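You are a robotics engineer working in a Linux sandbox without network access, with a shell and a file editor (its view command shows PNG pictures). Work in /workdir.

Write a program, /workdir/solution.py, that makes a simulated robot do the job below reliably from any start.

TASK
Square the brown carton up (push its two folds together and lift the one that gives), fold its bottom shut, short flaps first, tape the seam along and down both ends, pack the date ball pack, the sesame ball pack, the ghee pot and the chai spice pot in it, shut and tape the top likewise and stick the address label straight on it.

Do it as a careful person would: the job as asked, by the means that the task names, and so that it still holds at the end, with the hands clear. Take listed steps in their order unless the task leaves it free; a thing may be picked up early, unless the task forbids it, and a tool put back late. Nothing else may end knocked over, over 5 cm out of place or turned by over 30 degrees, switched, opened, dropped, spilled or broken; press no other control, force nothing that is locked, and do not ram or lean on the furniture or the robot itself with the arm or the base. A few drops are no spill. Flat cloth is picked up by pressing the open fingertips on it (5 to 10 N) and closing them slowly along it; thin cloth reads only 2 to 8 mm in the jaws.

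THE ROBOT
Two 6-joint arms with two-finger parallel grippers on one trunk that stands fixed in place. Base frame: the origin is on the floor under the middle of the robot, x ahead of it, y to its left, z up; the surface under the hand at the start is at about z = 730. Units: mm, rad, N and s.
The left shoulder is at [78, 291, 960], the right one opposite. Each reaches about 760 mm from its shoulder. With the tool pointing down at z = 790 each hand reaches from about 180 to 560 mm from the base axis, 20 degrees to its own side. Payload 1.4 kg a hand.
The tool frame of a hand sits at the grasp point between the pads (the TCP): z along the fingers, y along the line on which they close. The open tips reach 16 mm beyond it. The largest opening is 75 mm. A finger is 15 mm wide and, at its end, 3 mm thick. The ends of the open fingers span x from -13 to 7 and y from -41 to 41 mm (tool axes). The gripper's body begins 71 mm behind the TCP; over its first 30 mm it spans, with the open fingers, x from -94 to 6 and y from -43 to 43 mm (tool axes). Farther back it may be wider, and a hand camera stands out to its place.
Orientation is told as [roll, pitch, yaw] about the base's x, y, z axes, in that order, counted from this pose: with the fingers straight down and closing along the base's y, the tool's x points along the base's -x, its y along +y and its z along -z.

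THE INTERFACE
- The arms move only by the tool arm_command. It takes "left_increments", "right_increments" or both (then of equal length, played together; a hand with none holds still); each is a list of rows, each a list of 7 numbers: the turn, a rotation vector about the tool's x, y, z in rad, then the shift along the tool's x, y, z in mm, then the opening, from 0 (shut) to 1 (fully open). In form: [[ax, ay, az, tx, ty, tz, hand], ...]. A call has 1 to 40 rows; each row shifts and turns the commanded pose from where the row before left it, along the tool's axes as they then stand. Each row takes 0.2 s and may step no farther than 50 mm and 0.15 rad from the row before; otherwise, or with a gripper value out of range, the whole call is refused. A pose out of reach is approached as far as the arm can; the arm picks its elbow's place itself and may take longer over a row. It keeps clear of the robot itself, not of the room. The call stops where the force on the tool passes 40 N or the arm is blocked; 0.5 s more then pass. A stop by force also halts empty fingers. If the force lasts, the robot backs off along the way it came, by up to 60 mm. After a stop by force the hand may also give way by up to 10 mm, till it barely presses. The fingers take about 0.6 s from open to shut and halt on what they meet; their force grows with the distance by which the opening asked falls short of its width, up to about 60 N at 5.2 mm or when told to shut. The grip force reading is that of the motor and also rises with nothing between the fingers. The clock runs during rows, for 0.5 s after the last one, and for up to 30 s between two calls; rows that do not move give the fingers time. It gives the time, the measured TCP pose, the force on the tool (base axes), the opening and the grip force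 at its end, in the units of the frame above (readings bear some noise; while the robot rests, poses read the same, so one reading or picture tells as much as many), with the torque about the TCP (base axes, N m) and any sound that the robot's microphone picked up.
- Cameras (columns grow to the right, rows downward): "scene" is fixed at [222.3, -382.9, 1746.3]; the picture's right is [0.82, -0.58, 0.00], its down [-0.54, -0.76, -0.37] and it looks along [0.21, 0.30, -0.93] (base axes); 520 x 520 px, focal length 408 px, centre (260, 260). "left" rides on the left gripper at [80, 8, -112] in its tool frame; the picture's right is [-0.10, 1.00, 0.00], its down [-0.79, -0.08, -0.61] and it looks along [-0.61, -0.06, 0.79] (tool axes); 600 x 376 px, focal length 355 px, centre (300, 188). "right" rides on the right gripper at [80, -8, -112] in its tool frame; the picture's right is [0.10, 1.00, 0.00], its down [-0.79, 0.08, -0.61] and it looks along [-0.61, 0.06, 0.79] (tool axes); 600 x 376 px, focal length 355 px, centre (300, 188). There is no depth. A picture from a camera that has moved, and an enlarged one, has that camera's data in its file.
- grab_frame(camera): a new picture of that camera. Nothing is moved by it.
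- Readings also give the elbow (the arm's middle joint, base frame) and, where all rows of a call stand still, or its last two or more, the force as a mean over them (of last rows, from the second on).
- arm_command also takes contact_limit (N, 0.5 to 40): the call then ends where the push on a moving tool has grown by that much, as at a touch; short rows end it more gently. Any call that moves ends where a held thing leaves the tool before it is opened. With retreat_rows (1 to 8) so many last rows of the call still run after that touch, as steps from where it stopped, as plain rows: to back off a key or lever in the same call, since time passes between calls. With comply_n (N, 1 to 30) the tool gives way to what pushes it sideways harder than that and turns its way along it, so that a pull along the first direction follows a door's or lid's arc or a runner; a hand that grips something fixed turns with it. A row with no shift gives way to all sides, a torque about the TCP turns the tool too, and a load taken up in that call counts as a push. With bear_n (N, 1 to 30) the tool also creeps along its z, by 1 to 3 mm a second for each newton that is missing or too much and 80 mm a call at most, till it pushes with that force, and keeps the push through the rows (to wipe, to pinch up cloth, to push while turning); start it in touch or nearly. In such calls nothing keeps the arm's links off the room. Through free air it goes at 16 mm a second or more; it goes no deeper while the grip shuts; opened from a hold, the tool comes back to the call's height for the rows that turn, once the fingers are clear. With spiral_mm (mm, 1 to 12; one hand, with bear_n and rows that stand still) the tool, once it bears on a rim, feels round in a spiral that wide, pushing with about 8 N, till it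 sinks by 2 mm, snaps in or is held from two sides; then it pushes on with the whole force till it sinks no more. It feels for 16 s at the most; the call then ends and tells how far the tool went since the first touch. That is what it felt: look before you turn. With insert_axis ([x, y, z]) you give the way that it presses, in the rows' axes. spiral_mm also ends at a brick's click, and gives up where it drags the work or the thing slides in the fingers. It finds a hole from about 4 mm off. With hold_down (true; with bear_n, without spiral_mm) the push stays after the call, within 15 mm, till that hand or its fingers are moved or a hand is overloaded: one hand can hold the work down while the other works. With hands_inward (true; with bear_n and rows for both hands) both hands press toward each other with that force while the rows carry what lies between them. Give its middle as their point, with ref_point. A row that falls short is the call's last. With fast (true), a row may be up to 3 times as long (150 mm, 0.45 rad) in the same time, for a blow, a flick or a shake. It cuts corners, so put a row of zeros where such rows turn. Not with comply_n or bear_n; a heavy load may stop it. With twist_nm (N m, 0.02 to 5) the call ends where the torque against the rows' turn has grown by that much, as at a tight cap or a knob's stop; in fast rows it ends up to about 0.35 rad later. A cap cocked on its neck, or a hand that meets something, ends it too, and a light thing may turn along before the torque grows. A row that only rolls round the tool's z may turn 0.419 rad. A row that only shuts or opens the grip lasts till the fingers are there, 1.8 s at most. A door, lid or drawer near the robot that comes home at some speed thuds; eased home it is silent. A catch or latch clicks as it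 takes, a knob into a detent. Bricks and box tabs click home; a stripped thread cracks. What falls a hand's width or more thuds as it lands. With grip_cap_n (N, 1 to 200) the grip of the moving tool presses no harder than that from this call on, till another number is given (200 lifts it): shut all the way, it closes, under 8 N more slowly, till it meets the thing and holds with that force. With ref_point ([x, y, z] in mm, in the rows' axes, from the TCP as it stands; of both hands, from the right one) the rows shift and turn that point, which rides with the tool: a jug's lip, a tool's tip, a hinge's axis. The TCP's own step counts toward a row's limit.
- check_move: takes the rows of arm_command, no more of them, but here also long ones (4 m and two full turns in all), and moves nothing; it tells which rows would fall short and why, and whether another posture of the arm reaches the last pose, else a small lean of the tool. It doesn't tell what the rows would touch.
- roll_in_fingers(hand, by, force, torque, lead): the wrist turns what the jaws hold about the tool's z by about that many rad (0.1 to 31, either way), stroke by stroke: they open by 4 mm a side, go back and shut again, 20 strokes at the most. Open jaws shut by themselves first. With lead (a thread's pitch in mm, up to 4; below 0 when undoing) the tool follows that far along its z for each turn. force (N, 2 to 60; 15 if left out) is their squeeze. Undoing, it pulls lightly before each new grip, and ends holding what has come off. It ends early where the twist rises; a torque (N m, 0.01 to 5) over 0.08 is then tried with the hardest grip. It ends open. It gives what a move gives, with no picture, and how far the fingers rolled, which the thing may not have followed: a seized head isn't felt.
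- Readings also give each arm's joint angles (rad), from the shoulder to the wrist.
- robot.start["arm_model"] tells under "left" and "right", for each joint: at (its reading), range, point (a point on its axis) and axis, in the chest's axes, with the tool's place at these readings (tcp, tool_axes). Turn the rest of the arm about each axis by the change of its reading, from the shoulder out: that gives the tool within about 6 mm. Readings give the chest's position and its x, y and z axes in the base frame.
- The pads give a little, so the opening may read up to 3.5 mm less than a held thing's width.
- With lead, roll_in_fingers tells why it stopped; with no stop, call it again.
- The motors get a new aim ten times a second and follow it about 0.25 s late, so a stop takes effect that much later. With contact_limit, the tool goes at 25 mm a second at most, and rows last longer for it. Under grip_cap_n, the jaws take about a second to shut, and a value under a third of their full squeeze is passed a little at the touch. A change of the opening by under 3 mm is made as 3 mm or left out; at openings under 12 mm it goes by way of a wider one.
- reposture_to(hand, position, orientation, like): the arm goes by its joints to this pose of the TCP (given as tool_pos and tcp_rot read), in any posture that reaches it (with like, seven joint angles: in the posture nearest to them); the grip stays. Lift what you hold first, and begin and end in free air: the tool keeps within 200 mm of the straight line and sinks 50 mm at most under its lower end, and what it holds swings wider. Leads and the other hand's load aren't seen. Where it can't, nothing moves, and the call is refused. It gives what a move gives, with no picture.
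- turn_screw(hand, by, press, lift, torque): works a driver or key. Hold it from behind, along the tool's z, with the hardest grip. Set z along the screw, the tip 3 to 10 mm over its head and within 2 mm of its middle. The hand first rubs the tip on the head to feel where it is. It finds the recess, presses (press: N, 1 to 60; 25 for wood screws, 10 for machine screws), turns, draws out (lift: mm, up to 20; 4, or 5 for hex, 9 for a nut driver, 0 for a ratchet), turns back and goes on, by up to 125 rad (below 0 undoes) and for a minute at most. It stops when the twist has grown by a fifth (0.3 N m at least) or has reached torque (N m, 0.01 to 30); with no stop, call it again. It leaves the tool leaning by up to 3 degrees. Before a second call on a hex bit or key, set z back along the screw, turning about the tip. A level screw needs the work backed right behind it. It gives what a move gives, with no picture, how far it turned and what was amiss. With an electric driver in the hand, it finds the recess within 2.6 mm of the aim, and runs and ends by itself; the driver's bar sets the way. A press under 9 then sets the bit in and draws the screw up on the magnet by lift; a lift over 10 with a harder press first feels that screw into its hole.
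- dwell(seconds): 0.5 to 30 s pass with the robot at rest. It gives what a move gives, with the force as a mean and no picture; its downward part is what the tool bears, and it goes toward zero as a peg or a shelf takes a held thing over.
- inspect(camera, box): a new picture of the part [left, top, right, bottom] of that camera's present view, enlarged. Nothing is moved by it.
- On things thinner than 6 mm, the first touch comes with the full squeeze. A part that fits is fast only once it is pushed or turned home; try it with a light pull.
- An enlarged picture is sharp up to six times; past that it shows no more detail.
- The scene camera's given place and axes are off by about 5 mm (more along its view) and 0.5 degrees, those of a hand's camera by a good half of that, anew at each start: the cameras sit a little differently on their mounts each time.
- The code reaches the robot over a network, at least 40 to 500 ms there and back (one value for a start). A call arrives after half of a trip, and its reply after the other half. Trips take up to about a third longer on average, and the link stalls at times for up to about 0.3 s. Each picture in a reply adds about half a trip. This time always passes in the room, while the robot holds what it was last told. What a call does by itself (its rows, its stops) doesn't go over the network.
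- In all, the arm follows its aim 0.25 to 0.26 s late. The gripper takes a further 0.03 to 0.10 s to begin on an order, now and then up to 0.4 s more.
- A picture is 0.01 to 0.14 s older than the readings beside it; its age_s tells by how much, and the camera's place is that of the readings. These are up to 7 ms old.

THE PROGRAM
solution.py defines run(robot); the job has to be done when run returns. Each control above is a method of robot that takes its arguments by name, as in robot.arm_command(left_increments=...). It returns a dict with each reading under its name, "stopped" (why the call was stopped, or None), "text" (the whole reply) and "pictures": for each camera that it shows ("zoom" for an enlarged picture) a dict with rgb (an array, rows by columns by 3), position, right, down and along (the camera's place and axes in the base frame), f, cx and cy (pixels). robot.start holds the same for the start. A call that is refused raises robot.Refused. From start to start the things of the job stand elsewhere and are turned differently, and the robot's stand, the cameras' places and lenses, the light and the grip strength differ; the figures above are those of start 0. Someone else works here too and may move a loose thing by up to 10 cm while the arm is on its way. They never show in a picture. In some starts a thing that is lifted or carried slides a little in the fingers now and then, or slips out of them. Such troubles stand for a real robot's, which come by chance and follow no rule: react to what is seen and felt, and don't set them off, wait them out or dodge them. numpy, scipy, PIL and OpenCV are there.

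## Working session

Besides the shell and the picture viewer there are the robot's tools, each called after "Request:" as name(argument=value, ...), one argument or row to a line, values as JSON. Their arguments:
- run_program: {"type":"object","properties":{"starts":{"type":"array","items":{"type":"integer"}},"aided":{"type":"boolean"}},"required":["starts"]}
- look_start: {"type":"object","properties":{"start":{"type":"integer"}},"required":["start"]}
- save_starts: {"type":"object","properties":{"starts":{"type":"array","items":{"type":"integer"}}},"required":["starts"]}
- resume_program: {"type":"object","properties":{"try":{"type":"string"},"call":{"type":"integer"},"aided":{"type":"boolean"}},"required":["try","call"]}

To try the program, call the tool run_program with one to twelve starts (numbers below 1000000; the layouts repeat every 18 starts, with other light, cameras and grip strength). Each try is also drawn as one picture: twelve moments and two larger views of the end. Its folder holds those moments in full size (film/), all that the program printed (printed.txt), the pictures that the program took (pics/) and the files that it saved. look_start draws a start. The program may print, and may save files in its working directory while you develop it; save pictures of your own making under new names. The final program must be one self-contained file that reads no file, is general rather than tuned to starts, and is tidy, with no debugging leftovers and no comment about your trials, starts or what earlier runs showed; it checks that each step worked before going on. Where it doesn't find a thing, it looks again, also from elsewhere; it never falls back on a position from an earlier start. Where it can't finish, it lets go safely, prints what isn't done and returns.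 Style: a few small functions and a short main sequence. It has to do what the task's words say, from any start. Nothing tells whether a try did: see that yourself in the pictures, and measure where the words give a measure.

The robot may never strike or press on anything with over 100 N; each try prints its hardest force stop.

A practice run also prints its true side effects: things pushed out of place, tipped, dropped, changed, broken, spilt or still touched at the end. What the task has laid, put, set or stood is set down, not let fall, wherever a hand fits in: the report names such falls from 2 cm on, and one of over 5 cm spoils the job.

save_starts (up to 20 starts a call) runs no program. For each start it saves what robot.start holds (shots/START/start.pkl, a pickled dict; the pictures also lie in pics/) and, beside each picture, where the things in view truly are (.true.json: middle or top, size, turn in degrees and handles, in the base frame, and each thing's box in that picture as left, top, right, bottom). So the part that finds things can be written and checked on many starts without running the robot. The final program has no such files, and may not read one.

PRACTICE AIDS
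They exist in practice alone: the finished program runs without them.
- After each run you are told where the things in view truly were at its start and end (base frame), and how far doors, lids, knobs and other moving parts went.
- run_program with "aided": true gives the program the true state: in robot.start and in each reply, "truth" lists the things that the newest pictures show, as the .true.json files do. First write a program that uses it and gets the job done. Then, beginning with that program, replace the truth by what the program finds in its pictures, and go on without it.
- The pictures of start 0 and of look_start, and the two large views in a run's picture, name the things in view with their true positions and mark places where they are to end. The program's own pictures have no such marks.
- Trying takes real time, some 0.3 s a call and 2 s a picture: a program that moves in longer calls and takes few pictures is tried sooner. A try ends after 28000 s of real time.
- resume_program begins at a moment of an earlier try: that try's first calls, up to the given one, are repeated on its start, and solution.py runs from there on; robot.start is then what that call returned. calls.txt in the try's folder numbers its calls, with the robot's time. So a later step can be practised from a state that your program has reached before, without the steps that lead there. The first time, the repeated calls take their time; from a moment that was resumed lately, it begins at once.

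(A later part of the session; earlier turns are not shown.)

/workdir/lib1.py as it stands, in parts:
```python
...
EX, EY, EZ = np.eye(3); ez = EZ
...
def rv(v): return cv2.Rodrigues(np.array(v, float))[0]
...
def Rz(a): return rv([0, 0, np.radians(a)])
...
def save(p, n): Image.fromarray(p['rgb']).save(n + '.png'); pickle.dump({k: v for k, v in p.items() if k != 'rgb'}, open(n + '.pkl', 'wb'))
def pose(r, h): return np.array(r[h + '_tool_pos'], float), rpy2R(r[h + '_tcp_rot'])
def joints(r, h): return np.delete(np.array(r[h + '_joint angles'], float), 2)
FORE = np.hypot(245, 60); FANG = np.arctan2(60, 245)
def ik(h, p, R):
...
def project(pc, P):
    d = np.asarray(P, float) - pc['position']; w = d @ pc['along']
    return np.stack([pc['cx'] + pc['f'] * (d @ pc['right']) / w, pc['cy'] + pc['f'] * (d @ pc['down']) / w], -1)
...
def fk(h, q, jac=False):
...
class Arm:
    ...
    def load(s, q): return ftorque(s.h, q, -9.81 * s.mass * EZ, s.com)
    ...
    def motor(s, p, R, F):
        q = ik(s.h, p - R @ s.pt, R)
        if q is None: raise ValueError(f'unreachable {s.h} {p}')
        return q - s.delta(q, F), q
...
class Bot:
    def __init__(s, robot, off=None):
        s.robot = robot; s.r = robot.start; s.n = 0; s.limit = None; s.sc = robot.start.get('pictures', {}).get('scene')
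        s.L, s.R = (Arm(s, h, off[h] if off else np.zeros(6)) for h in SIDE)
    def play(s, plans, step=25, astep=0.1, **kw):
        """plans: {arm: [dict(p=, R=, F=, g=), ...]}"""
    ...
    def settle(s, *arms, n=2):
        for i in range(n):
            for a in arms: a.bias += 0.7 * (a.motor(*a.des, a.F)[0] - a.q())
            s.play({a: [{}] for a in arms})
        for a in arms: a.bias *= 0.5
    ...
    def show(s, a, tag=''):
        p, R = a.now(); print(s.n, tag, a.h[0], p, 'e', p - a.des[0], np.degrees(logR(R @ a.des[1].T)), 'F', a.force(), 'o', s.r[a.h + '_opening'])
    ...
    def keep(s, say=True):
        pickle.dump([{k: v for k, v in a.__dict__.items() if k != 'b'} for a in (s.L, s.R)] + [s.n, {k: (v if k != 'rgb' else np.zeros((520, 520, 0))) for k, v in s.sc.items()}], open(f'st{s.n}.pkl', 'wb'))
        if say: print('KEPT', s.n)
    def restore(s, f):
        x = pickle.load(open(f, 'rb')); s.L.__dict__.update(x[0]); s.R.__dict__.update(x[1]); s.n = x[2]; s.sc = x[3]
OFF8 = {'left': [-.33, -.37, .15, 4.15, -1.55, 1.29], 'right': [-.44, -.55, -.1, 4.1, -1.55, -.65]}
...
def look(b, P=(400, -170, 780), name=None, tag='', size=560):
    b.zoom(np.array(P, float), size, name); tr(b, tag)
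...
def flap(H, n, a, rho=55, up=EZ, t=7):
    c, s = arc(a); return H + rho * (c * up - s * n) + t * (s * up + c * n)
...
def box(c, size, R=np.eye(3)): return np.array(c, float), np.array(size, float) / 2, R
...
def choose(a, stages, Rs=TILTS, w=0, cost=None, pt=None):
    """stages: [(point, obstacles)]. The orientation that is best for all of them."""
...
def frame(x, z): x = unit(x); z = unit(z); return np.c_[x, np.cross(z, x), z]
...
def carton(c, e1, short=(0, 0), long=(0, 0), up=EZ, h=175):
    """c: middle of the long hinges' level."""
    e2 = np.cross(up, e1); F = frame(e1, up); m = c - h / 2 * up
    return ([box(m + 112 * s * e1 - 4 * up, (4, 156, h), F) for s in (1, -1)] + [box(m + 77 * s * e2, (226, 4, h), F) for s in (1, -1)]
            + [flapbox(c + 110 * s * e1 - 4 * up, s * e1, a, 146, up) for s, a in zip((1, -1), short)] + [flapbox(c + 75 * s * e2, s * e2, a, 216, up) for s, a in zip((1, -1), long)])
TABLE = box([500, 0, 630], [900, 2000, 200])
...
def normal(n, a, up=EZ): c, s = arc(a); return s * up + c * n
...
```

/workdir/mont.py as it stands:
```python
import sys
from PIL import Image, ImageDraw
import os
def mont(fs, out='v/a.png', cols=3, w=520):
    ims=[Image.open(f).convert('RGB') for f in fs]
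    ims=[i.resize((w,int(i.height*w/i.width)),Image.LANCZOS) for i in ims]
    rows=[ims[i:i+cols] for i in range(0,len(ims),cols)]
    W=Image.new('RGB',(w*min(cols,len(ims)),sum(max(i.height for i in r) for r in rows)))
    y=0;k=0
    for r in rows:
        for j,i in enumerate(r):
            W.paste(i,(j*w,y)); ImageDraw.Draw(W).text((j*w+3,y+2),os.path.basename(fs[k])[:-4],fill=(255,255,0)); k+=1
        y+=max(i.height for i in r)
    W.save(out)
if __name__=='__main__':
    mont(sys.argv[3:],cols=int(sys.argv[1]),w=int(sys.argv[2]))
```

Request:
resume_program(
  try="035_start8",
  call=104,
  aided=true,
)

```text
start 8: the program ran to its end; ended at 220 s after 20 calls; force stops 0; side effects: none; picture: runs/036_start8/film.png
truly, at the start (base frame, mm): brown carton middle [397.0, -88.0, 732.0], turned -104.0 degrees; date ball pack middle [422.0, 142.0, 761.0], turned -153.0 degrees; brown carton inside top [354.0, -77.0, 808.0], turned -104.0 degrees; sesame ball pack middle [383.0, 217.0, 761.0], turned -153.0 degrees; ghee pot middle [380.0, 322.0, 763.0], turned -153.0 degrees; chai spice pot middle [300.0, 281.0, 761.0], turned -153.0 degrees; address label middle [612.0, 22.0, 805.0], turned -66.0 degrees; order board middle [376.0, 231.0, 736.0], turned -153.0 degrees; brown carton front bottom flap middle [311.0, -66.0, 732.0], turned to 0.0 degrees (shut 90.0, open 0.0); brown carton left bottom flap middle [323.0, -33.0, 738.0], turned to 0.0 degrees (shut 90.0, open 0.0); brown carton left wall middle [405.0, -54.0, 738.0], turned to 2.0 degrees (shut 90.0, open 0.0); brown carton back bottom flap middle [273.0, -211.0, 741.0], turned to 0.0 degrees (shut 90.0, open 0.0); brown carton back wall middle [360.0, -233.0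, 741.0], turned to 178.0 degrees (shut 90.0, open 0.0); brown carton left top flap middle [488.0, -75.0, 738.0], turned to 0.0 degrees (shut 90.0, open 0.0); brown carton front top flap middle [483.0, -110.0, 732.0], turned to 0.0 degrees (shut 90.0, open 0.0); brown carton back top flap middle [446.0, -255.0, 741.0], turned to 0.0 degrees (shut 90.0, open 0.0)
truly, at the end (base frame, mm): brown carton middle [437.0, -134.0, 856.0], turned -74.0 degrees; date ball pack middle [422.0, 142.0, 761.0], turned -153.0 degrees; brown carton inside top [510.0, -112.0, 901.0], turned -74.0 degrees; sesame ball pack middle [383.0, 217.0, 761.0], turned -153.0 degrees; ghee pot middle [380.0, 322.0, 763.0], turned -153.0 degrees; address label middle [612.0, 22.0, 805.0], turned -66.0 degrees; brown carton back bottom flap middle [587.0, -96.0, 945.0], turned to -1.3 degrees (shut 90.0, open 0.0); brown carton front bottom flap middle [438.0, -133.0, 945.0], turned to 1.4 degrees (shut 90.0, open 0.0); brown carton left bottom flap middle [489.0, -43.0, 916.0], turned to 70.5 degrees (shut 90.0, open 0.0); brown carton right bottom flap middle [534.0, -188.0, 916.0], turned to 70.5 degrees (shut 90.0, open 0.0); brown carton back wall middle [586.0, -96.0, 856.0], turned to 92.3 degrees (shut 90.0, open 0.0); brown carton left wall middle [480.0, -8.0, 856.0], turned to 87.7 degrees (shut 90.0, open 0.0); brown carton back top flap middle [584.0, -97.0, 768.0], turned to 2.4 degrees (shut 90.0, open 0.0); brown carton front top flap middle [436.0, -134.0, 768.0], turned to -0.9 degrees (shut 90.0, open 0.0); brown carton left top flap middle [480.0, -8.0, 772.0], turned to 1.2 degrees (shut 90.0, open 0.0); label feeder middle [636.0, 32.0, 767.0], turned -66.0 degrees
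truly, parts that move: brown carton front bottom flap turns from 90 (shut) to 0 (open) degrees: 0 at the start, -1.6 to 12.6 on the way, 1.4 at the end; brown carton left bottom flap turns from 90 (shut) to 0 (open) degrees: 0 at the start, 0 to 126.9 on the way, 70.5 at the end; brown carton left wall turns from 90 (shut) to 0 (open) degrees: 2 at the start, 2 to 88.9 on the way, 87.7 at the end; brown carton back bottom flap turns from 90 (shut) to 0 (open) degrees: 0 at the start, -3 to 0 on the way, -1.3 at the end; brown carton back wall turns from 90 (shut) to 0 (open) degrees: 178 at the start, 91.1 to 178 on the way, 92.3 at the end; brown carton left top flap turns from 90 (shut) to 0 (open) degrees: 0 at the start, 0 to 1.2 on the way, 1.2 at the end; brown carton front top flap turns from 90 (shut) to 0 (open) degrees: 0 at the start, -0.9 to 0.2 on the way, -0.9 at the end; brown carton back top flap turns from 90 (shut) to 0 (open) degrees: 0 at the start, 0 to 3.5 on the way, 2.4 at the end
   choose l m 0.21 c 0.3 tilt 63 az -93 yaw -118
   choose r m 0.49 c 1.4 tilt 14 az 45 yaw -60
  !! 105 stopped in row 26 (left hand): the arm was blocked; the commanded pose is now the measured one
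KEPT 107
108  l [ 488.  -133.   965.6] e [-23.5  -9.5   6.5] [-0.6  3.5 -3. ] F [-0.3 -0.9 -0.8] o 0.0
108  r [ 392.5 -149.3  964.3] e [22.   4.2  5.3] [ 0.9 -4.6 -0.8] F [ 0.5 -0.1  0.3] o 0.0
  T 10 C[415, -144, 856] y-73 t90 bB-1 bT1 bW92 fB1 fT-0 lB70 lW88 rB71 rW88
110  l [ 464.8 -133.8  947.6] e [-37.5  -8.4  -9.8] [ 0.9  7.2 -3.5] F [-0.8 -0.3 -0.7] o 0.0
110  r [ 410.2 -147.5  965.2] e [30.5  4.1  7.8] [ 0.8 -6.7 -1.3] F [ 1.   0.4 -0.7] o 0.0
  T 20 C[432, -141, 857] y-71 t90 bB-1 bW92 fB1 fT-0 lB70 lT1 lW88 rB70 rW88
112  l [ 455.1 -133.   937. ] e [-38.6  -5.7 -17.3] [ 1.7  8.  -3.5] F [-0.3 -0.3 -1. ] o 0.0
112  r [ 415.2 -146.9  957.7] e [26.9  2.8  3.4] [ 0.5 -5.8 -1.2] F [ 0.7  0.  -0.7] o 0.0
  T 30 C[436, -137, 856] y-74 t90 bB-1 bW91 fB2 fT-0 lB70 lT1 lW89 rB70 rW89
114  l [ 451.1 -130.2  921.6] e [-30.8  -0.4 -25.1] [ 2.9  7.4 -2.4] F [-0.4 -0.4 -1.3] o 0.0
114  r [ 417.8 -147.9  945.6] e [17.7 -0.7 -1.1] [-0.5 -3.9 -1.3] F [ 0.8  0.3 -1.4] o 0.0
  T 45 C[437, -137, 857] y-74 t90 bB-1 bT3 bW91 fB4 fT-0 lB72 lT1 lW89 rB70 rW89
116  l [ 451.1 -132.1  916.8] e [-21.4  -0.3 -19.5] [ 2.1  5.4 -1.8] F [-0.1 -0.3 -3. ] o 0.0
116  r [ 417.6 -149.4  936.3] e [ 8.1 -4.2 -0. ] [-1.3 -2.  -0.9] F [ 1.8  1.5 -4.3] o 0.0
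  T 60 C[437, -137, 856] y-74 t90 bB-1 bT3 bW91 fB7 fT-0 lB79 lT1 lW89 rB70 rW89
118  l [ 451.9 -130.6  902.8] e [-14.1   2.5 -21. ] [ 2.8  4.1 -0.4] F [-0.2  0.3 -2.7] o 0.0
118  r [ 415.3 -148.9  925.1] e [-0.6 -5.1  1.2] [-1.9 -0.4 -0.5] F [ 1.9  2.1 -6.2] o 0.0
  T 75 C[437, -136, 856] y-74 t90 bB-1 bT3 bW92 fB10 fT-0 lB89 lT1 lW88 rB70 rW88
120  l [ 461.4 -128.5  897. ] e [ -1.6   5.3 -13. ] [2.4 2.2 1.4] F [ 0.4 -0.9 -3.8] o 0.0
120  r [ 415.4 -149.6  917. ] e [-3.6 -6.4  7. ] [-2.4 -0.5 -0.1] F [ 1.7  3.2 -9.2] o 0.0
  T 90 C[437, -136, 856] y-73 t90 bB-1 bT4 bW92 fB13 fT-1 lB93 lT1 lW88 rB70 rW88
  T  C[437, -134, 856] y-74 t90 bB-1 bT2 bW92 fB1 lB70 lT1 lW88 rB70 rW88
KEPT 124
```

```bash
cd /workdir && ls runs/036_start8/film && python3 mont.py 3 500 runs/036_start8/film/0[0-2]*.png
```

```text
00_154s.png
01_165s.png
02_165s.png
03_176s.png
04_176s.png
05_189s.png
06_189s.png
07_199s.png
08_199s.png
09_210s.png
10_210s.png
11_220s.png
```

View /workdir/v/a.png

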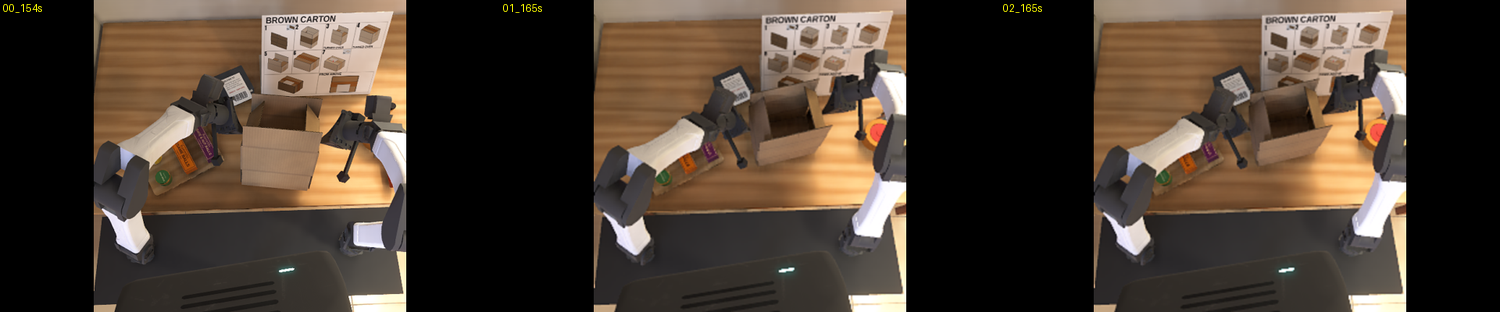

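```bash
cd /workdir && python3 - <<'EOF'
from PIL import Image
ims=[Image.open(f'runs/036_start8/film/{n}.png') for n in ('05_189s','07_199s','09_210s')]
print(ims[0].size)
w,h=ims[0].size
o=Image.new('RGB',(3*h,h))
for i,m in enumerate(ims): o.paste(m.crop(((w-h)//2,0,(w+h)//2,h)),(i*h,0))
o.save('v/a.png')
EOF
sed -n 103,112p runs/036_start8/calls.txt
```

```text
(640, 400)
103 189.2 s arm_command
104 190.7 s arm_command
105 197.6 s arm_command
106 198.5 s arm_command
107 199.4 s arm_command
108 202.7 s arm_command
109 202.8 s inspect
110 204.7 s arm_command
111 204.9 s inspect
112 206.5 s arm_command
```

View /workdir/v/a.png

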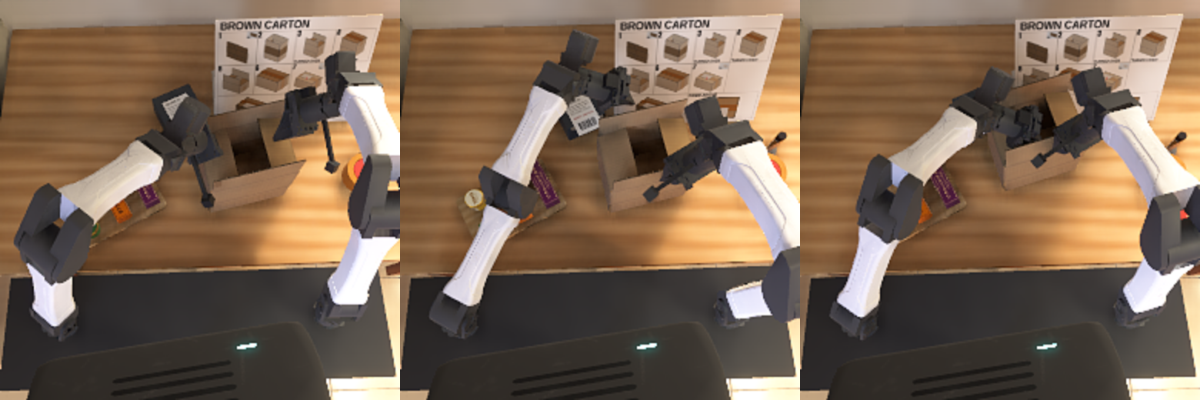

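```bash
cd /workdir && cat >> lib1.py <<'EOF'
def glide(b, T, n=8, g=None, **kw):
    """T: {arm: (p, R)}; straight in joint space."""
    W = {}
    for a, (p, R) in T.items():
        q0, q1 = ik(a.h, a.des[0] - a.des[1] @ a.pt, a.des[1]), ik(a.h, np.array(p) - R @ a.pt, R)
        W[a] = [dict(p=x + M @ a.pt, R=M, F=0, g=a.g if g is None else g) for x, M in (fk(a.h, q0 + k * (q1 - q0)) for k in np.arange(1, n + 1) / n)]
    b.play(W, **{'step': 40, 'astep': .13, **kw})
def hbox(p, R, w=0): return [box(p + R @ [-44, 0, -130], (110, 96, 130), R), box(p + R @ [-20, 0, -25], (55, 40 + w, 82), R), box(p + R @ [50, 0, -122], (105, 44, 30), R)]
EOF
cat > exp.py <<'EOF'
def run(robot):
    b = Bot(robot, OFF8); b.restore('/workdir/runs/035_start8/st104.pkl'); l, r = b.L, b.R
    c = np.array([441, -138.5, 905.]); e1 = Rz(102) @ EX; e2 = np.cross(ez, e1); S = ((l, 1), (r, -1))
    P = {a: lambda t, s=s: flap(c + 76.5 * s * e2, s * e2, t, 54, t=5) for a, s in S}
    RR = {}; pre = {a: P[a](0) + 20 * s * e2 + 45 * ez for a, s in S}
    RR[r] = choose(r, [(pre[r], [TABLE])] + [(P[r](t), [box(c + 150 * e1 + 100 * ez, (220, 500, 500), frame(e1, ez))]) for t in (0, 45, 85)], cost=lambda Rs: 3 * abs(Rs[:, :, 2] @ e2) + abs(Rs[:, :, 0] @ e2))
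    RR[l] = choose(l, [(pre[l], [TABLE])] + [(P[l](t), carton(c, e1, (70, 70), (t, t)) + hbox(P[r](t) - RR[r] @ r.pt, RR[r])) for t in (0, 45, 85)])
    b.play({a: [dict(p=a.des[0] + 60 * ez)] for a, s in S}); glide(b, {a: (pre[a], RR[a]) for a, s in S})
    b.play({a: [dict(p=P[a](0) + 20 * s * e2)] for a, s in S}); b.settle(l, r); b.keep()
    for A in ((-5, 0, 10), (20,), (30,), (45,), (60,), (75,), (90,)):
        b.play({a: [dict(p=P[a](t), F=-np.interp(t, (0, 15), (0, 6)) * normal(s * e2, t)) for t in A] for a, s in S}, step=6); b.show(l); b.show(r); look(b, tag=A[-1], name=f'f{A[-1]}')
        if b.r['stopped']: break
    b.play({a: [dict(p=P[a](t), F=0) for t in (90, 60, 30)] for a in P}, step=8)
    b.play({a: [dict(p=a.des[0] + 40 * ez + 10 * s * e2)] for a, s in S}); look(b, name='g2'); b.keep()
EOF
cat lib1.py exp.py > solution.py
cat > dry.py <<'EOF'
"""Dry run of solution.py against an ideal robot: prints planner output, limits; no physics."""
import sys, pickle, numpy as np, os
os.makedirs('/tmp/dry', exist_ok=True); src = open('/workdir/solution.py').read(); os.chdir('/tmp/dry')
G = {}; exec(src, G)
class Fake:
    def __init__(s): s.start = pickle.load(open('/workdir/shots/8/start.pkl', 'rb')); s.bot = None
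    def reply(s):
        r = dict(s.start); r['text'] = 'clock: 0'; r['stopped'] = None; r['truth'] = None
        for a in (s.bot.L, s.bot.R):
            q = a.motor(*a.des, a.F)[0]; p, R = G['fk'](a.h, q)
            r[a.h + '_joint angles'] = np.insert(q, 2, 0); r[a.h + '_tool_pos'] = p; r[a.h + '_tcp_rot'] = G['R2rpy'](R)
        r['pictures'] = {k: s.start['pictures']['scene'] for k in ('zoom', 'scene', 'left', 'right')}
        return r
    def __getattr__(s, n): return lambda **k: s.reply()
f = Fake(); init = G['Bot'].__init__
def i2(s, *a, **k): init(s, *a, **k); f.bot = s
G['Bot'].__init__ = i2; G['Bot'].show = lambda *a, **k: None; G['tr'] = lambda *a: None; G['ptruth'] = lambda *a: None; G['save'] = lambda *a: None
G['run'](f)
EOF
python3 dry.py
```

```text
   choose r m 0.37 c 2.9 tilt 56 az 81 yaw 97
   choose l m 0.40 c 1.4 tilt 35 az -72 yaw -152
KEPT 109
KEPT 126
```

Request:
resume_program(
  try="035_start8",
  call=104,
  aided=true,
)

```text
start 8: the program ran to its end; ended at 221 s after 22 calls; force stops 0; side effects: none; picture: runs/037_start8/film.png
truly, at the start (base frame, mm): brown carton middle [397.0, -88.0, 732.0], turned -104.0 degrees; date ball pack middle [422.0, 142.0, 761.0], turned -153.0 degrees; brown carton inside top [354.0, -77.0, 808.0], turned -104.0 degrees; sesame ball pack middle [383.0, 217.0, 761.0], turned -153.0 degrees; ghee pot middle [380.0, 322.0, 763.0], turned -153.0 degrees; chai spice pot middle [300.0, 281.0, 761.0], turned -153.0 degrees; address label middle [612.0, 22.0, 805.0], turned -66.0 degrees; order board middle [376.0, 231.0, 736.0], turned -153.0 degrees; brown carton front bottom flap middle [311.0, -66.0, 732.0], turned to 0.0 degrees (shut 90.0, open 0.0); brown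 carton left bottom flap middle [323.0, -33.0, 738.0], turned to 0.0 degrees (shut 90.0, open 0.0); brown carton left wall middle [405.0, -54.0, 738.0], turned to 2.0 degrees (shut 90.0, open 0.0); brown carton back bottom flap middle [273.0, -211.0, 741.0], turned to 0.0 degrees (shut 90.0, open 0.0); brown carton back wall middle [360.0, -233.0, 741.0], turned to 178.0 degrees (shut 90.0, open 0.0); brown carton left top flap middle [488.0, -75.0, 738.0], turned to 0.0 degrees (shut 90.0, open 0.0); brown carton front top flap middle [483.0, -110.0, 732.0], turned to 0.0 degrees (shut 90.0, open 0.0); brown carton back top flap middle [446.0, -255.0, 741.0], turned to 0.0 degrees (shut 90.0, open 0.0)
truly, at the end (base frame, mm): brown carton middle [323.0, -165.0, 856.0], turned -76.0 degrees; date ball pack middle [422.0, 142.0, 761.0], turned -153.0 degrees; sesame ball pack middle [383.0, 217.0, 761.0], turned -153.0 degrees; ghee pot middle [380.0, 322.0, 763.0], turned -153.0 degrees; chai spice pot middle [300.0, 281.0, 761.0], turned -153.0 degrees; address label middle [612.0, 22.0, 805.0], turned -66.0 degrees; brown carton back bottom flap middle [473.0, -135.0, 945.0], turned to 0.4 degrees (shut 90.0, open 0.0); brown carton left bottom flap middle [378.0, -77.0, 916.0], turned to 69.9 degrees (shut 90.0, open 0.0); brown carton front bottom flap middle [322.0, -166.0, 945.0], turned to -1.4 degrees (shut 90.0, open 0.0); brown carton right bottom flap middle [418.0, -223.0, 916.0], turned to 70.7 degrees (shut 90.0, open 0.0); brown carton back wall middle [474.0, -135.0, 856.0], turned to 92.6 degrees (shut 90.0, open 0.0); brown carton left wall middle [371.0, -41.0, 856.0], turned to 87.4 degrees (shut 90.0, open 0.0); brown carton right wall middle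 [425.0, -259.0, 856.0], turned to 87.4 degrees (shut 90.0, open 0.0); brown carton front top flap middle [324.0, -165.0, 768.0], turned to 1.1 degrees (shut 90.0, open 0.0); brown carton left top flap middle [372.0, -42.0, 772.0], turned to 1.2 degrees (shut 90.0, open 0.0); brown carton back top flap middle [474.0, -135.0, 768.0], turned to -0.5 degrees (shut 90.0, open 0.0)
truly, parts that move: brown carton front bottom flap turns from 90 (shut) to 0 (open) degrees: 0 at the start, -1.4 to 1.2 on the way, -1.4 at the end; brown carton left bottom flap turns from 90 (shut) to 0 (open) degrees: 0 at the start, 0 to 116.3 on the way, 69.9 at the end; brown carton left wall turns from 90 (shut) to 0 (open) degrees: 2 at the start, 2 to 91.7 on the way, 87.4 at the end; brown carton back bottom flap turns from 90 (shut) to 0 (open) degrees: 0 at the start, -1.5 to 9.7 on the way, 0.4 at the end; brown carton back wall turns from 90 (shut) to 0 (open) degrees: 178 at the start, 88.3 to 178 on the way, 92.6 at the end; brown carton left top flap turns from 90 (shut) to 0 (open) degrees: 0 at the start, 0 to 1.2 on the way, 1.2 at the end; brown carton front top flap turns from 90 (shut) to 0 (open) degrees: 0 at the start, -0.2 to 4.7 on the way, 1.1 at the end; brown carton back top flap turns from 90 (shut) to 0 (open) degrees: 0 at the start, -3.7 to 2.4 on the way, -0.5 at the end
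   choose r m 0.37 c 2.9 tilt 56 az 81 yaw 97
   choose l m 0.40 c 1.4 tilt 35 az -72 yaw -152
KEPT 109
110  l [ 383.9 -135.1  950.4] e [13.4 18.4 -8.7] [ 2.8 -1.1  2.8] F [ 1.1 -0.2 -1.5] o 0.0
110  r [ 502.6 -120.3  965.5] e [-8.8  3.2  6.4] [1.  1.6 0.3] F [-1.4  0.  -2.7] o 0.0
  T 10 C[346, -167, 856] y-77 t90 bB6 bT-1 bW90 fB0 fT2 lB70 lT1 lW90 rB71 rW90
112  l [ 400.9 -121.3  938.1] e [ 21.3  30.2 -19.4] [ 4.9 -0.9  4.6] F [ 0.9  0.1 -0.6] o 0.0
112  r [ 487.  -122.   964.7] e [-15.4   3.5   7.2] [1.4 2.9 0.2] F [-1.8  0.3 -4.8] o 0.0
  T 20 C[333, -169, 856] y-77 t90 bB8 bT-2 bW90 fB0 fT4 lB70 lT1 lW90 rB71 rW90
114  l [ 402.8 -120.   929.6] e [ 14.5  29.7 -24.7] [ 6.  -0.3  4.3] F [ 1.  -0.7 -1.6] o 0.0
114  r [ 482.2 -122.8  964.9] e [-11.5   4.5  10.6] [1.4 1.9 0.1] F [-1.6  0.4 -6. ] o 0.0
  T 30 C[328, -169, 856] y-77 t90 bB8 bT-3 bW90 fB0 fT4 lB70 lT1 lW90 rB71 rW90
116  l [ 407.3 -122.2  917.6] e [  7.2  25.  -29.1] [5.6 1.1 2.8] F [ 0.6  0.6 -1.7] o 0.0
116  r [ 479.4 -122.9  965.3] e [-2.5  6.9 18.6] [ 1.9 -0.6  0.4] F [-1.2  0.5 -7.9] o 0.0
  T 45 C[328, -169, 856] y-77 t90 bB9 bT-3 bW90 fB0 fT4 lB79 lT1 lW90 rB71 rW90
118  l [ 407.9 -124.   903.2] e [ -1.5  21.2 -33.1] [5.5 2.4 2.1] F [ 0.2  0.7 -2.2] o 0.0
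118  r [ 477.9 -123.1  965.9] e [ 5.3  8.7 29.6] [ 2.4 -3.7  0.7] F [ -0.3   1.  -10.3] o 0.0
  T 60 C[327, -169, 856] y-77 t90 bB10 bT-4 bW90 fB0 fT5 lB90 lT1 lW90 rB71 rW90
120  l [ 407.7 -123.   887.5] e [ -8.2  20.8 -36.3] [5.7 3.4 1.2] F [-0.6  0.8 -2.4] o 0.0
120  r [ 479.6 -122.5  967.3] e [13.6 10.7 43.5] [ 3.2 -7.2  1.1] F [  1.2   2.1 -12.6] o 0.0
  T 75 C[327, -169, 856] y-77 t90 bB9 bT-4 bW90 fB0 fT4 lB103 lT1 lW90 rB71 rW90
122  l [ 401.7 -119.5  870.8] e [-17.3  23.7 -39.2] [6.4 5.1 0.8] F [-0.5 -0.2 -3.1] o 0.0
122  r [ 491.8 -118.8  969.6] e [28.8 15.  59.6] [  4.2 -12.1   1.7] F [  1.8   1.6 -13.7] o 0.0
  T 90 C[326, -164, 856] y-77 t90 bB-1 bT-4 bW92 fB0 fT2 lB116 lT1 lW88 rB71 rW88
  T  C[323, -165, 856] y-76 t90 bB0 bT-0 bW93 fB-1 fT1 lB70 lT1 lW87 rB71 rW87
KEPT 126
```

```bash
cd /workdir
cat cal1.py cal2.py; tail -n 30 runs/015_start8/solution.py
```

```text
exec(open('/workdir/lib0.py').read())
from rect import load
d='runs/015_start8/'
def norm(g):
    g=g.astype(np.float32); g=np.log(g+8); g=cv2.GaussianBlur(g,(0,0),1.2)-cv2.GaussianBlur(g,(0,0),5); return g
sift=cv2.SIFT_create()
views=[(v,load(d+v[0])) for v in pickle.load(open(d+'views.pkl','rb'))]
obs=[];refs={}
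def plane(name,ref,O,U,V,hu,hv,s):
    s0=load(d+ref); us=np.arange(-hu-110,hu+110.,1/s);vs=np.arange(hv+110,-hv-110,-1./s)
    X,Y=np.meshgrid(us,vs);P=O+X[...,None]*U+Y[...,None]*V
    def warp(p):
        uv=project(p,P).astype(np.float32); uv[(P-p['position'])@p['along']<10]=-9
        g=cv2.cvtColor(p['rgb'],cv2.COLOR_RGB2GRAY)
        return cv2.remap(g,uv[...,0]-.5,uv[...,1]-.5,cv2.INTER_CUBIC),uv
    T,Tuv=warp(s0); mask=((abs(X)<hu)&(abs(Y)<hv)&(cv2.erode((T>0).astype(np.uint8),np.ones((25,25)))>0)).astype(np.uint8)
    Image.fromarray(T*(mask+1)//2 if 0 else (T*(0.5+0.5*mask)).astype(np.uint8)).save(f'v/T{name}.png')
    kT,dT=sift.detectAndCompute(T,mask)
    pts=cv2.goodFeaturesToTrack(T,100,0.02,12,mask=mask).reshape(-1,2).astype(int); Tn=norm(T); cnt=0
    for (n,h,q,cmd,r),p in views:
        W,uv=warp(p); k,dd=sift.detectAndCompute(W,None)
        if dd is None or len(k)<5: continue
        m=[a for a,b in cv2.BFMatcher().knnMatch(dT,dd,2) if a.distance<0.85*b.distance]
        if len(m)<8: continue
        H,inl=cv2.findHomography(np.float32([kT[a.queryIdx].pt for a in m]),np.float32([k[a.trainIdx].pt for a in m]),cv2.RANSAC,3)
        if H is None or inl.sum()<8: continue
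        uv2=cv2.warpPerspective(uv,H,T.shape[::-1],flags=cv2.INTER_LINEAR|cv2.WARP_INVERSE_MAP,borderValue=(-9,-9))
        Wn=norm(cv2.remap(cv2.cvtColor(p['rgb'],cv2.COLOR_RGB2GRAY),uv2[...,0]-.5,uv2[...,1]-.5,cv2.INTER_CUBIC))
        A=[];B=[]
        for x,y in pts:
            c=cv2.matchTemplate(Wn[y-19:y+20,x-19:x+20],Tn[y-13:y+14,x-13:x+14],cv2.TM_CCOEFF_NORMED)
            j,i=np.unravel_index(c.argmax(),c.shape)
            if c.max()<0.8 or not(0<i<12 and 0<j<12): continue
            dx=i-6+(c[j,i+1]-c[j,i-1])/(2*(2*c[j,i]-c[j,i+1]-c[j,i-1])); dy=j-6+(c[j+1,i]-c[j-1,i])/(2*(2*c[j,i]-c[j+1,i]-c[j-1,i]))
            A.append(Tuv[y,x]);B.append([cv2.getRectSubPix(np.ascontiguousarray(uv2[...,a]),(1,1),(x+dx,y+dy))[0,0] for a in (0,1)])
        if len(A)<12: continue
        A=np.array(A);B=np.array(B);H,inl=cv2.findHomography(A,B,cv2.RANSAC,1.0); inl=inl.ravel()>0
        if inl.sum()<12: continue
        cnt+=1; obs.append((n,h,q,cmd,{a:b for a,b in p.items() if a!='rgb'},A[inl],B[inl],name))
    s0.pop('rgb'); refs[name]=s0; print(name,cnt)
X,Y=np.eye(3)[:2]
plane('leaf','leaf',np.array([690,-280,863.]),-Y,np.array([.5,0,.866]),195,138,1)
plane('label','label',np.array([606,22,805.]),Rz(-66)@X,Rz(-66)@Y,32,50,2)
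plane('date','board',np.array([416,142,780.]),Rz(-153)@X,Rz(-153)@Y,60,14,2)
plane('ses','board',np.array([377,217,780.]),Rz(-153)@X,Rz(-153)@Y,60,14,2)
pickle.dump((refs,obs),open('obs8.pkl','wb'))
exec(open('/workdir/lib0.py').read())
from scipy.optimize import least_squares
np.set_printoptions(precision=2)
refs,obs=pickle.load(open('obs8.pkl','rb'))
def camR(p): return np.c_[p['right'],p['down'],p['along']]
def pts(A,x,name):
    s0=refs[name]
    R=rv(x[3:6])@camR(s0); c=s0['position']+x[:3]
    r=np.c_[(A[:,0]-s0['cx'])/s0['f'],(A[:,1]-s0['cy'])/s0['f'],np.ones(len(A))]@R.T
    if name=='leaf': n=Rz(x[7])@Ry(x[8])@np.array([-.866,0,.5]); O=np.array([615+x[6],-280,731])
    else: n=ez; O=ez*(805.3 if name=='label' else 780.2)
    return c+r*(((O-c)@n)/(r@n))[:,None]
def pr(p,c,R,P):
    d=(P-c)@R; return np.c_[p['cx']+p['f']*d[:,0]/d[:,2],p['cy']+p['f']*d[:,1]/d[:,2]]
def gtorque(h,q):
    p,R,P,A=fk(h,q,True); tq=np.zeros(6)
    for k,m,c in ((1,1.2,(P[1]+P[2])/2),(2,1.,(P[2]+P[3])/2),(3,.45,(P[3]+P[4])/2),(4,.4,P[4]),(5,.7,P[4]+80*R[:,2])):
        for j in range(k+1): tq[j]+=np.cross(c-P[j],[0,0,-9.81e-3*m])@A[j]
    return tq
views={}
for o in obs: views.setdefault(o[0],[]).append(o)
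pre={}
for n,os_ in views.items():
    _,h,q,cmd,p=os_[0][:5]; t,R=fk(h,q); pre[n]=(h,q,R.T@(p['position']-t),R.T@camR(p),gtorque(h,q),p,ik(h,*cmd)-q)
def model(x,mode,n,dq=0):
    h,q,mc,mR,g,p,e=pre[n]; y=x[9:33] if h=='left' else x[33:57]
    d=y[:6]+(mode>0)*y[12:18]*g+(mode>1)*y[18:24]*np.tanh(g/0.1)+dq
    t,R=fk(h,q+np.radians(d))
    return t+R@(mc+y[6:9]),R@rv(np.radians(y[9:12]))@mR,t,R,d
def vres(x,mode,n,dq=0):
    c,R=model(x,mode,n,dq)[:2]
    return np.concatenate([(pr(o[4],c,R,pts(o[5][::4],x,o[7]))-o[6][::4]).ravel() for o in views[n]])
for mode in (2,):
    sg=np.r_[[6]*3,[.01]*3,30,5,.3,np.tile(np.r_[[3]*6,[3]*3,[.4]*3,[1]*6,[1]*6],2)]
    s=least_squares(lambda x:np.r_[np.concatenate([vres(x,mode,n) for n in views]),2*x/sg],np.zeros(57),x_scale='jac',loss='soft_l1',max_nfev=25); x=s.x
    print('\nmode',mode,np.sqrt((s.fun**2).mean()),'scene',x[:3],np.degrees(x[3:6]),x[6:9])
    for y in (x[9:33],x[33:]): print(' off',y[:6],'mount',y[6:12],'\n flex',y[12:18],'bl',y[18:])
    D=[]
    for n in views:
        f=least_squares(lambda z:np.r_[vres(x,mode,n,z)*5,z/0.5],np.zeros(6))
        D.append(np.r_[pre[n][0]=='left',model(x,mode,n,f.x)[4],pre[n][4],pre[n][1],pre[n][6],f.x,np.sqrt((f.fun[:-6]**2).mean())/5])
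    D=np.array(D); np.save('D.npy',D); print(np.median(D[:,-1]), D[:,-7:-1].std(0))
im=np.full((600,1500,3),255,np.uint8)
for j in range(6):
  for row,col in ((0,7+j),(1,13+j)):
    xx=D[:,col] if (j>0 or row) else D[:,19]
    for d,xv in zip(D,xx):
        cv2.circle(im,(int(j*250+10+230*(xv-xx.min())/(np.ptp(xx)+1e-9)),int(row*300+170-d[1+j]*28)),2,(255,0,0) if d[0] else (0,0,255),-1)
    cv2.line(im,(j*250,row*300+170),(j*250+245,row*300+170),(0,0,0)); cv2.putText(im,'%.2f..%.2f'%(xx.min(),xx.max()),(j*250+10,row*300+290),0,.5,(0,0,0))
Image.fromarray(im).save('v/a.png')
def jacobian(h, q, at=None):
    p, R, P, A = fk(h, q, True)
    return np.vstack([np.cross(A, (p if at is None else at) - P).T, A.T])
def joints(r, h): return np.delete(np.array(r[h + '_joint angles'], float), 2)
def run(robot):
    b = Bot(robot); rng = np.random.default_rng(2); k = 0; out = []
    b.path([([230, 380, 1000], deg(0, -10, 0), 1)], [([200, -560, 1000], deg(0, -10, -30), 1)], v=False)
    b.snap('scene', 'scene'); T = {t['name']: t for t in b.truth}
    pickle.dump(T, open('truth.pkl', 'wb'))
    C = dict(leaf=np.array([700, -280, 863.]), label=np.array([612, 22, 805.]), board=np.array([376, 231, 736.]), gun=np.array([395, -492, 759.]))
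    for n, s in (('leaf', 560), ('label', 200), ('board', 320), ('gun', 340)): b.zoom(C[n] + (n == 'board') * 40 * ez, s, n)
    for h in ('left', 'right'):
        if h == 'right': b.jump('left', [230, 380, 1000], deg(0, -10, 0))
        n = 0
        while n < 36:
            p = np.array([rng.uniform(250, 560), SIDE[h] * rng.uniform(-120, 330), rng.uniform(850, 1080)])
            pit = (rng.uniform(-15, 12), rng.uniform(-45, -15), rng.uniform(-75, -45))[n % 3]
            R = Rz(np.degrees(np.arctan2(p[1] - 300 * SIDE[h], p[0] - 60))) @ Rx(rng.uniform(-45, 45)) @ Ry(pit) @ R0 @ Rz(rng.uniform(-100, 100))
            if margin(h, p, R) < 0.08 or (p[0] > 500 and p[1] < -20) or (p - 200 * R[:, 2])[1] > 400: continue
            c = p + R @ [80, 0, -112]
            if c[2] < 850: continue
            def vis(P):
                d = R.T @ (P - c); return abs(d[1]) < 0.5 * np.linalg.norm(d) and 15 < np.degrees(np.arctan2(-d[0], d[2])) < 40
            if not (vis(C['leaf'] - [40, 0, 30]) or (vis(C['label']) and vis(C['board'] + 40 * ez))): continue
            try: robot.reposture_to(hand=h, position=p.tolist(), orientation=R2rpy(R).tolist())
            except robot.Refused as e: continue
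            b.cmd[h] = p, R
            b.go(h, v=False)
            pc = b.snap(h, f'c{k:02d}'); out.append((f'c{k:02d}', h, joints(b.r, h), b.cmd[h], b.r)); k += 1; n += 1
    pickle.dump(out, open('views.pkl', 'wb'))
```

```bash
cd /workdir && time python3 cal2.py && python3 - <<'EOF'
import pickle
T=pickle.load(open('/workdir/runs/015_start8/truth.pkl','rb'))
for k in T:
    if 'brown' not in k: print(T[k])
EOF
```

```text
mode 2 0.9125989798060886 scene [-0.97 -1.95  6.08] [ 0.32  0.61 -0.1 ] [-24.72   0.23   0.94]
 off [-0.33 -0.42  0.06  4.01 -1.55  1.29] mount [ 2.24 -0.99  2.06 -0.01 -0.26  0.03] 
 flex [-0.    0.08  0.08  0.49  0.82 -0.  ] bl [-0.    0.05  0.01  0.28  0.23  0.  ]
 off [-0.44 -0.86  0.    4.14 -1.55 -0.65] mount [ 0.45 -0.88 -1.   -0.16  0.03  0.03] 
 flex [ 0.    0.09  0.04  0.39  1.18 -0.  ] bl [-0.    0.23  0.    0.16  0.08  0.  ]
0.11818127178698369 [0.27 0.32 0.47 0.44 0.27 0.36]
{'name': 'date ball pack', 'centre': [422.0, 142.0, 761.0], 'size': [135.0, 42.0, 38.0], 'yaw': -153.0, 'tilt': 0, 'foot_top_z': [742.0, 780.0]}
{'name': 'sesame ball pack', 'centre': [383.0, 217.0, 761.0], 'size': [135.0, 42.0, 38.0], 'yaw': -153.0, 'tilt': 0, 'foot_top_z': [742.0, 780.0]}
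{'name': 'ghee pot', 'centre': [380.0, 322.0, 763.0], 'size': [50.0, 50.0, 42.0], 'yaw': -153.0, 'tilt': 0, 'foot_top_z': [742.0, 784.0]}
{'name': 'chai spice pot', 'centre': [300.0, 281.0, 761.0], 'size': [50.0, 50.0, 38.0], 'yaw': -153.0, 'tilt': 0, 'foot_top_z': [742.0, 780.0]}
{'name': 'address label', 'centre': [612.0, 22.0, 805.0], 'size': [76.0, 114.0, 0.0], 'yaw': -66.0, 'tilt': 0, 'foot_top_z': [804.0, 806.0]}
{'name': 'red tape gun', 'centre': [395.0, -492.0, 759.0], 'size': [307.0, 125.0, 58.0], 'yaw': 0.0, 'tilt': 0, 'foot_top_z': [730.0, 788.0], 'handles': [[301.0, -509.0, 759.0]]}
{'name': 'order board', 'centre': [376.0, 231.0, 736.0], 'size': [170.0, 270.0, 12.0], 'yaw': -153.0, 'tilt': 0, 'foot_top_z': [730.0, 742.0]}
real	0m13.733s
user	0m15.799s
sys	0m0.113s
```

```bash
cd /workdir && cat > t.py <<'EOF'
exec(open('lib1.py').read())
from rect import load
d='runs/015_start8/'; x=np.r_[-0.97,-1.95,6.08,np.radians([.32,.61,-.1])]
T=pickle.load(open(d+'truth.pkl','rb')); ims=[]
for ref,names in (('label',[('address label',805)]),('board',[('date ball pack',780),('sesame ball pack',780),('order board',742),('ghee pot',784)])):
    p=load(d+ref); im=p['rgb'].copy()
    q=dict(p); q['position']=p['position']+x[:3]
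    for k in ('right','down','along'): q[k]=rv(x[3:])@p[k]
    for n,z in names:
        t=T[n]; P=np.array([np.r_[t['centre'][:2],z]+Rz(t['yaw'])@[i*t['size'][0]/2,j*t['size'][1]/2,0] for i,j in((1,1),(1,-1),(-1,-1),(-1,1))])
        for c,col in((p,(255,0,0)),(q,(0,255,0))): cv2.polylines(im,[np.int32(project(c,P)*16-8)],True,col,1,cv2.LINE_AA,4)
    ims.append(cv2.resize(im,(640,640)))
Image.fromarray(np.hstack(ims)).save('v/a.png')
EOF
python3 t.py
```

```text
(no output)
```

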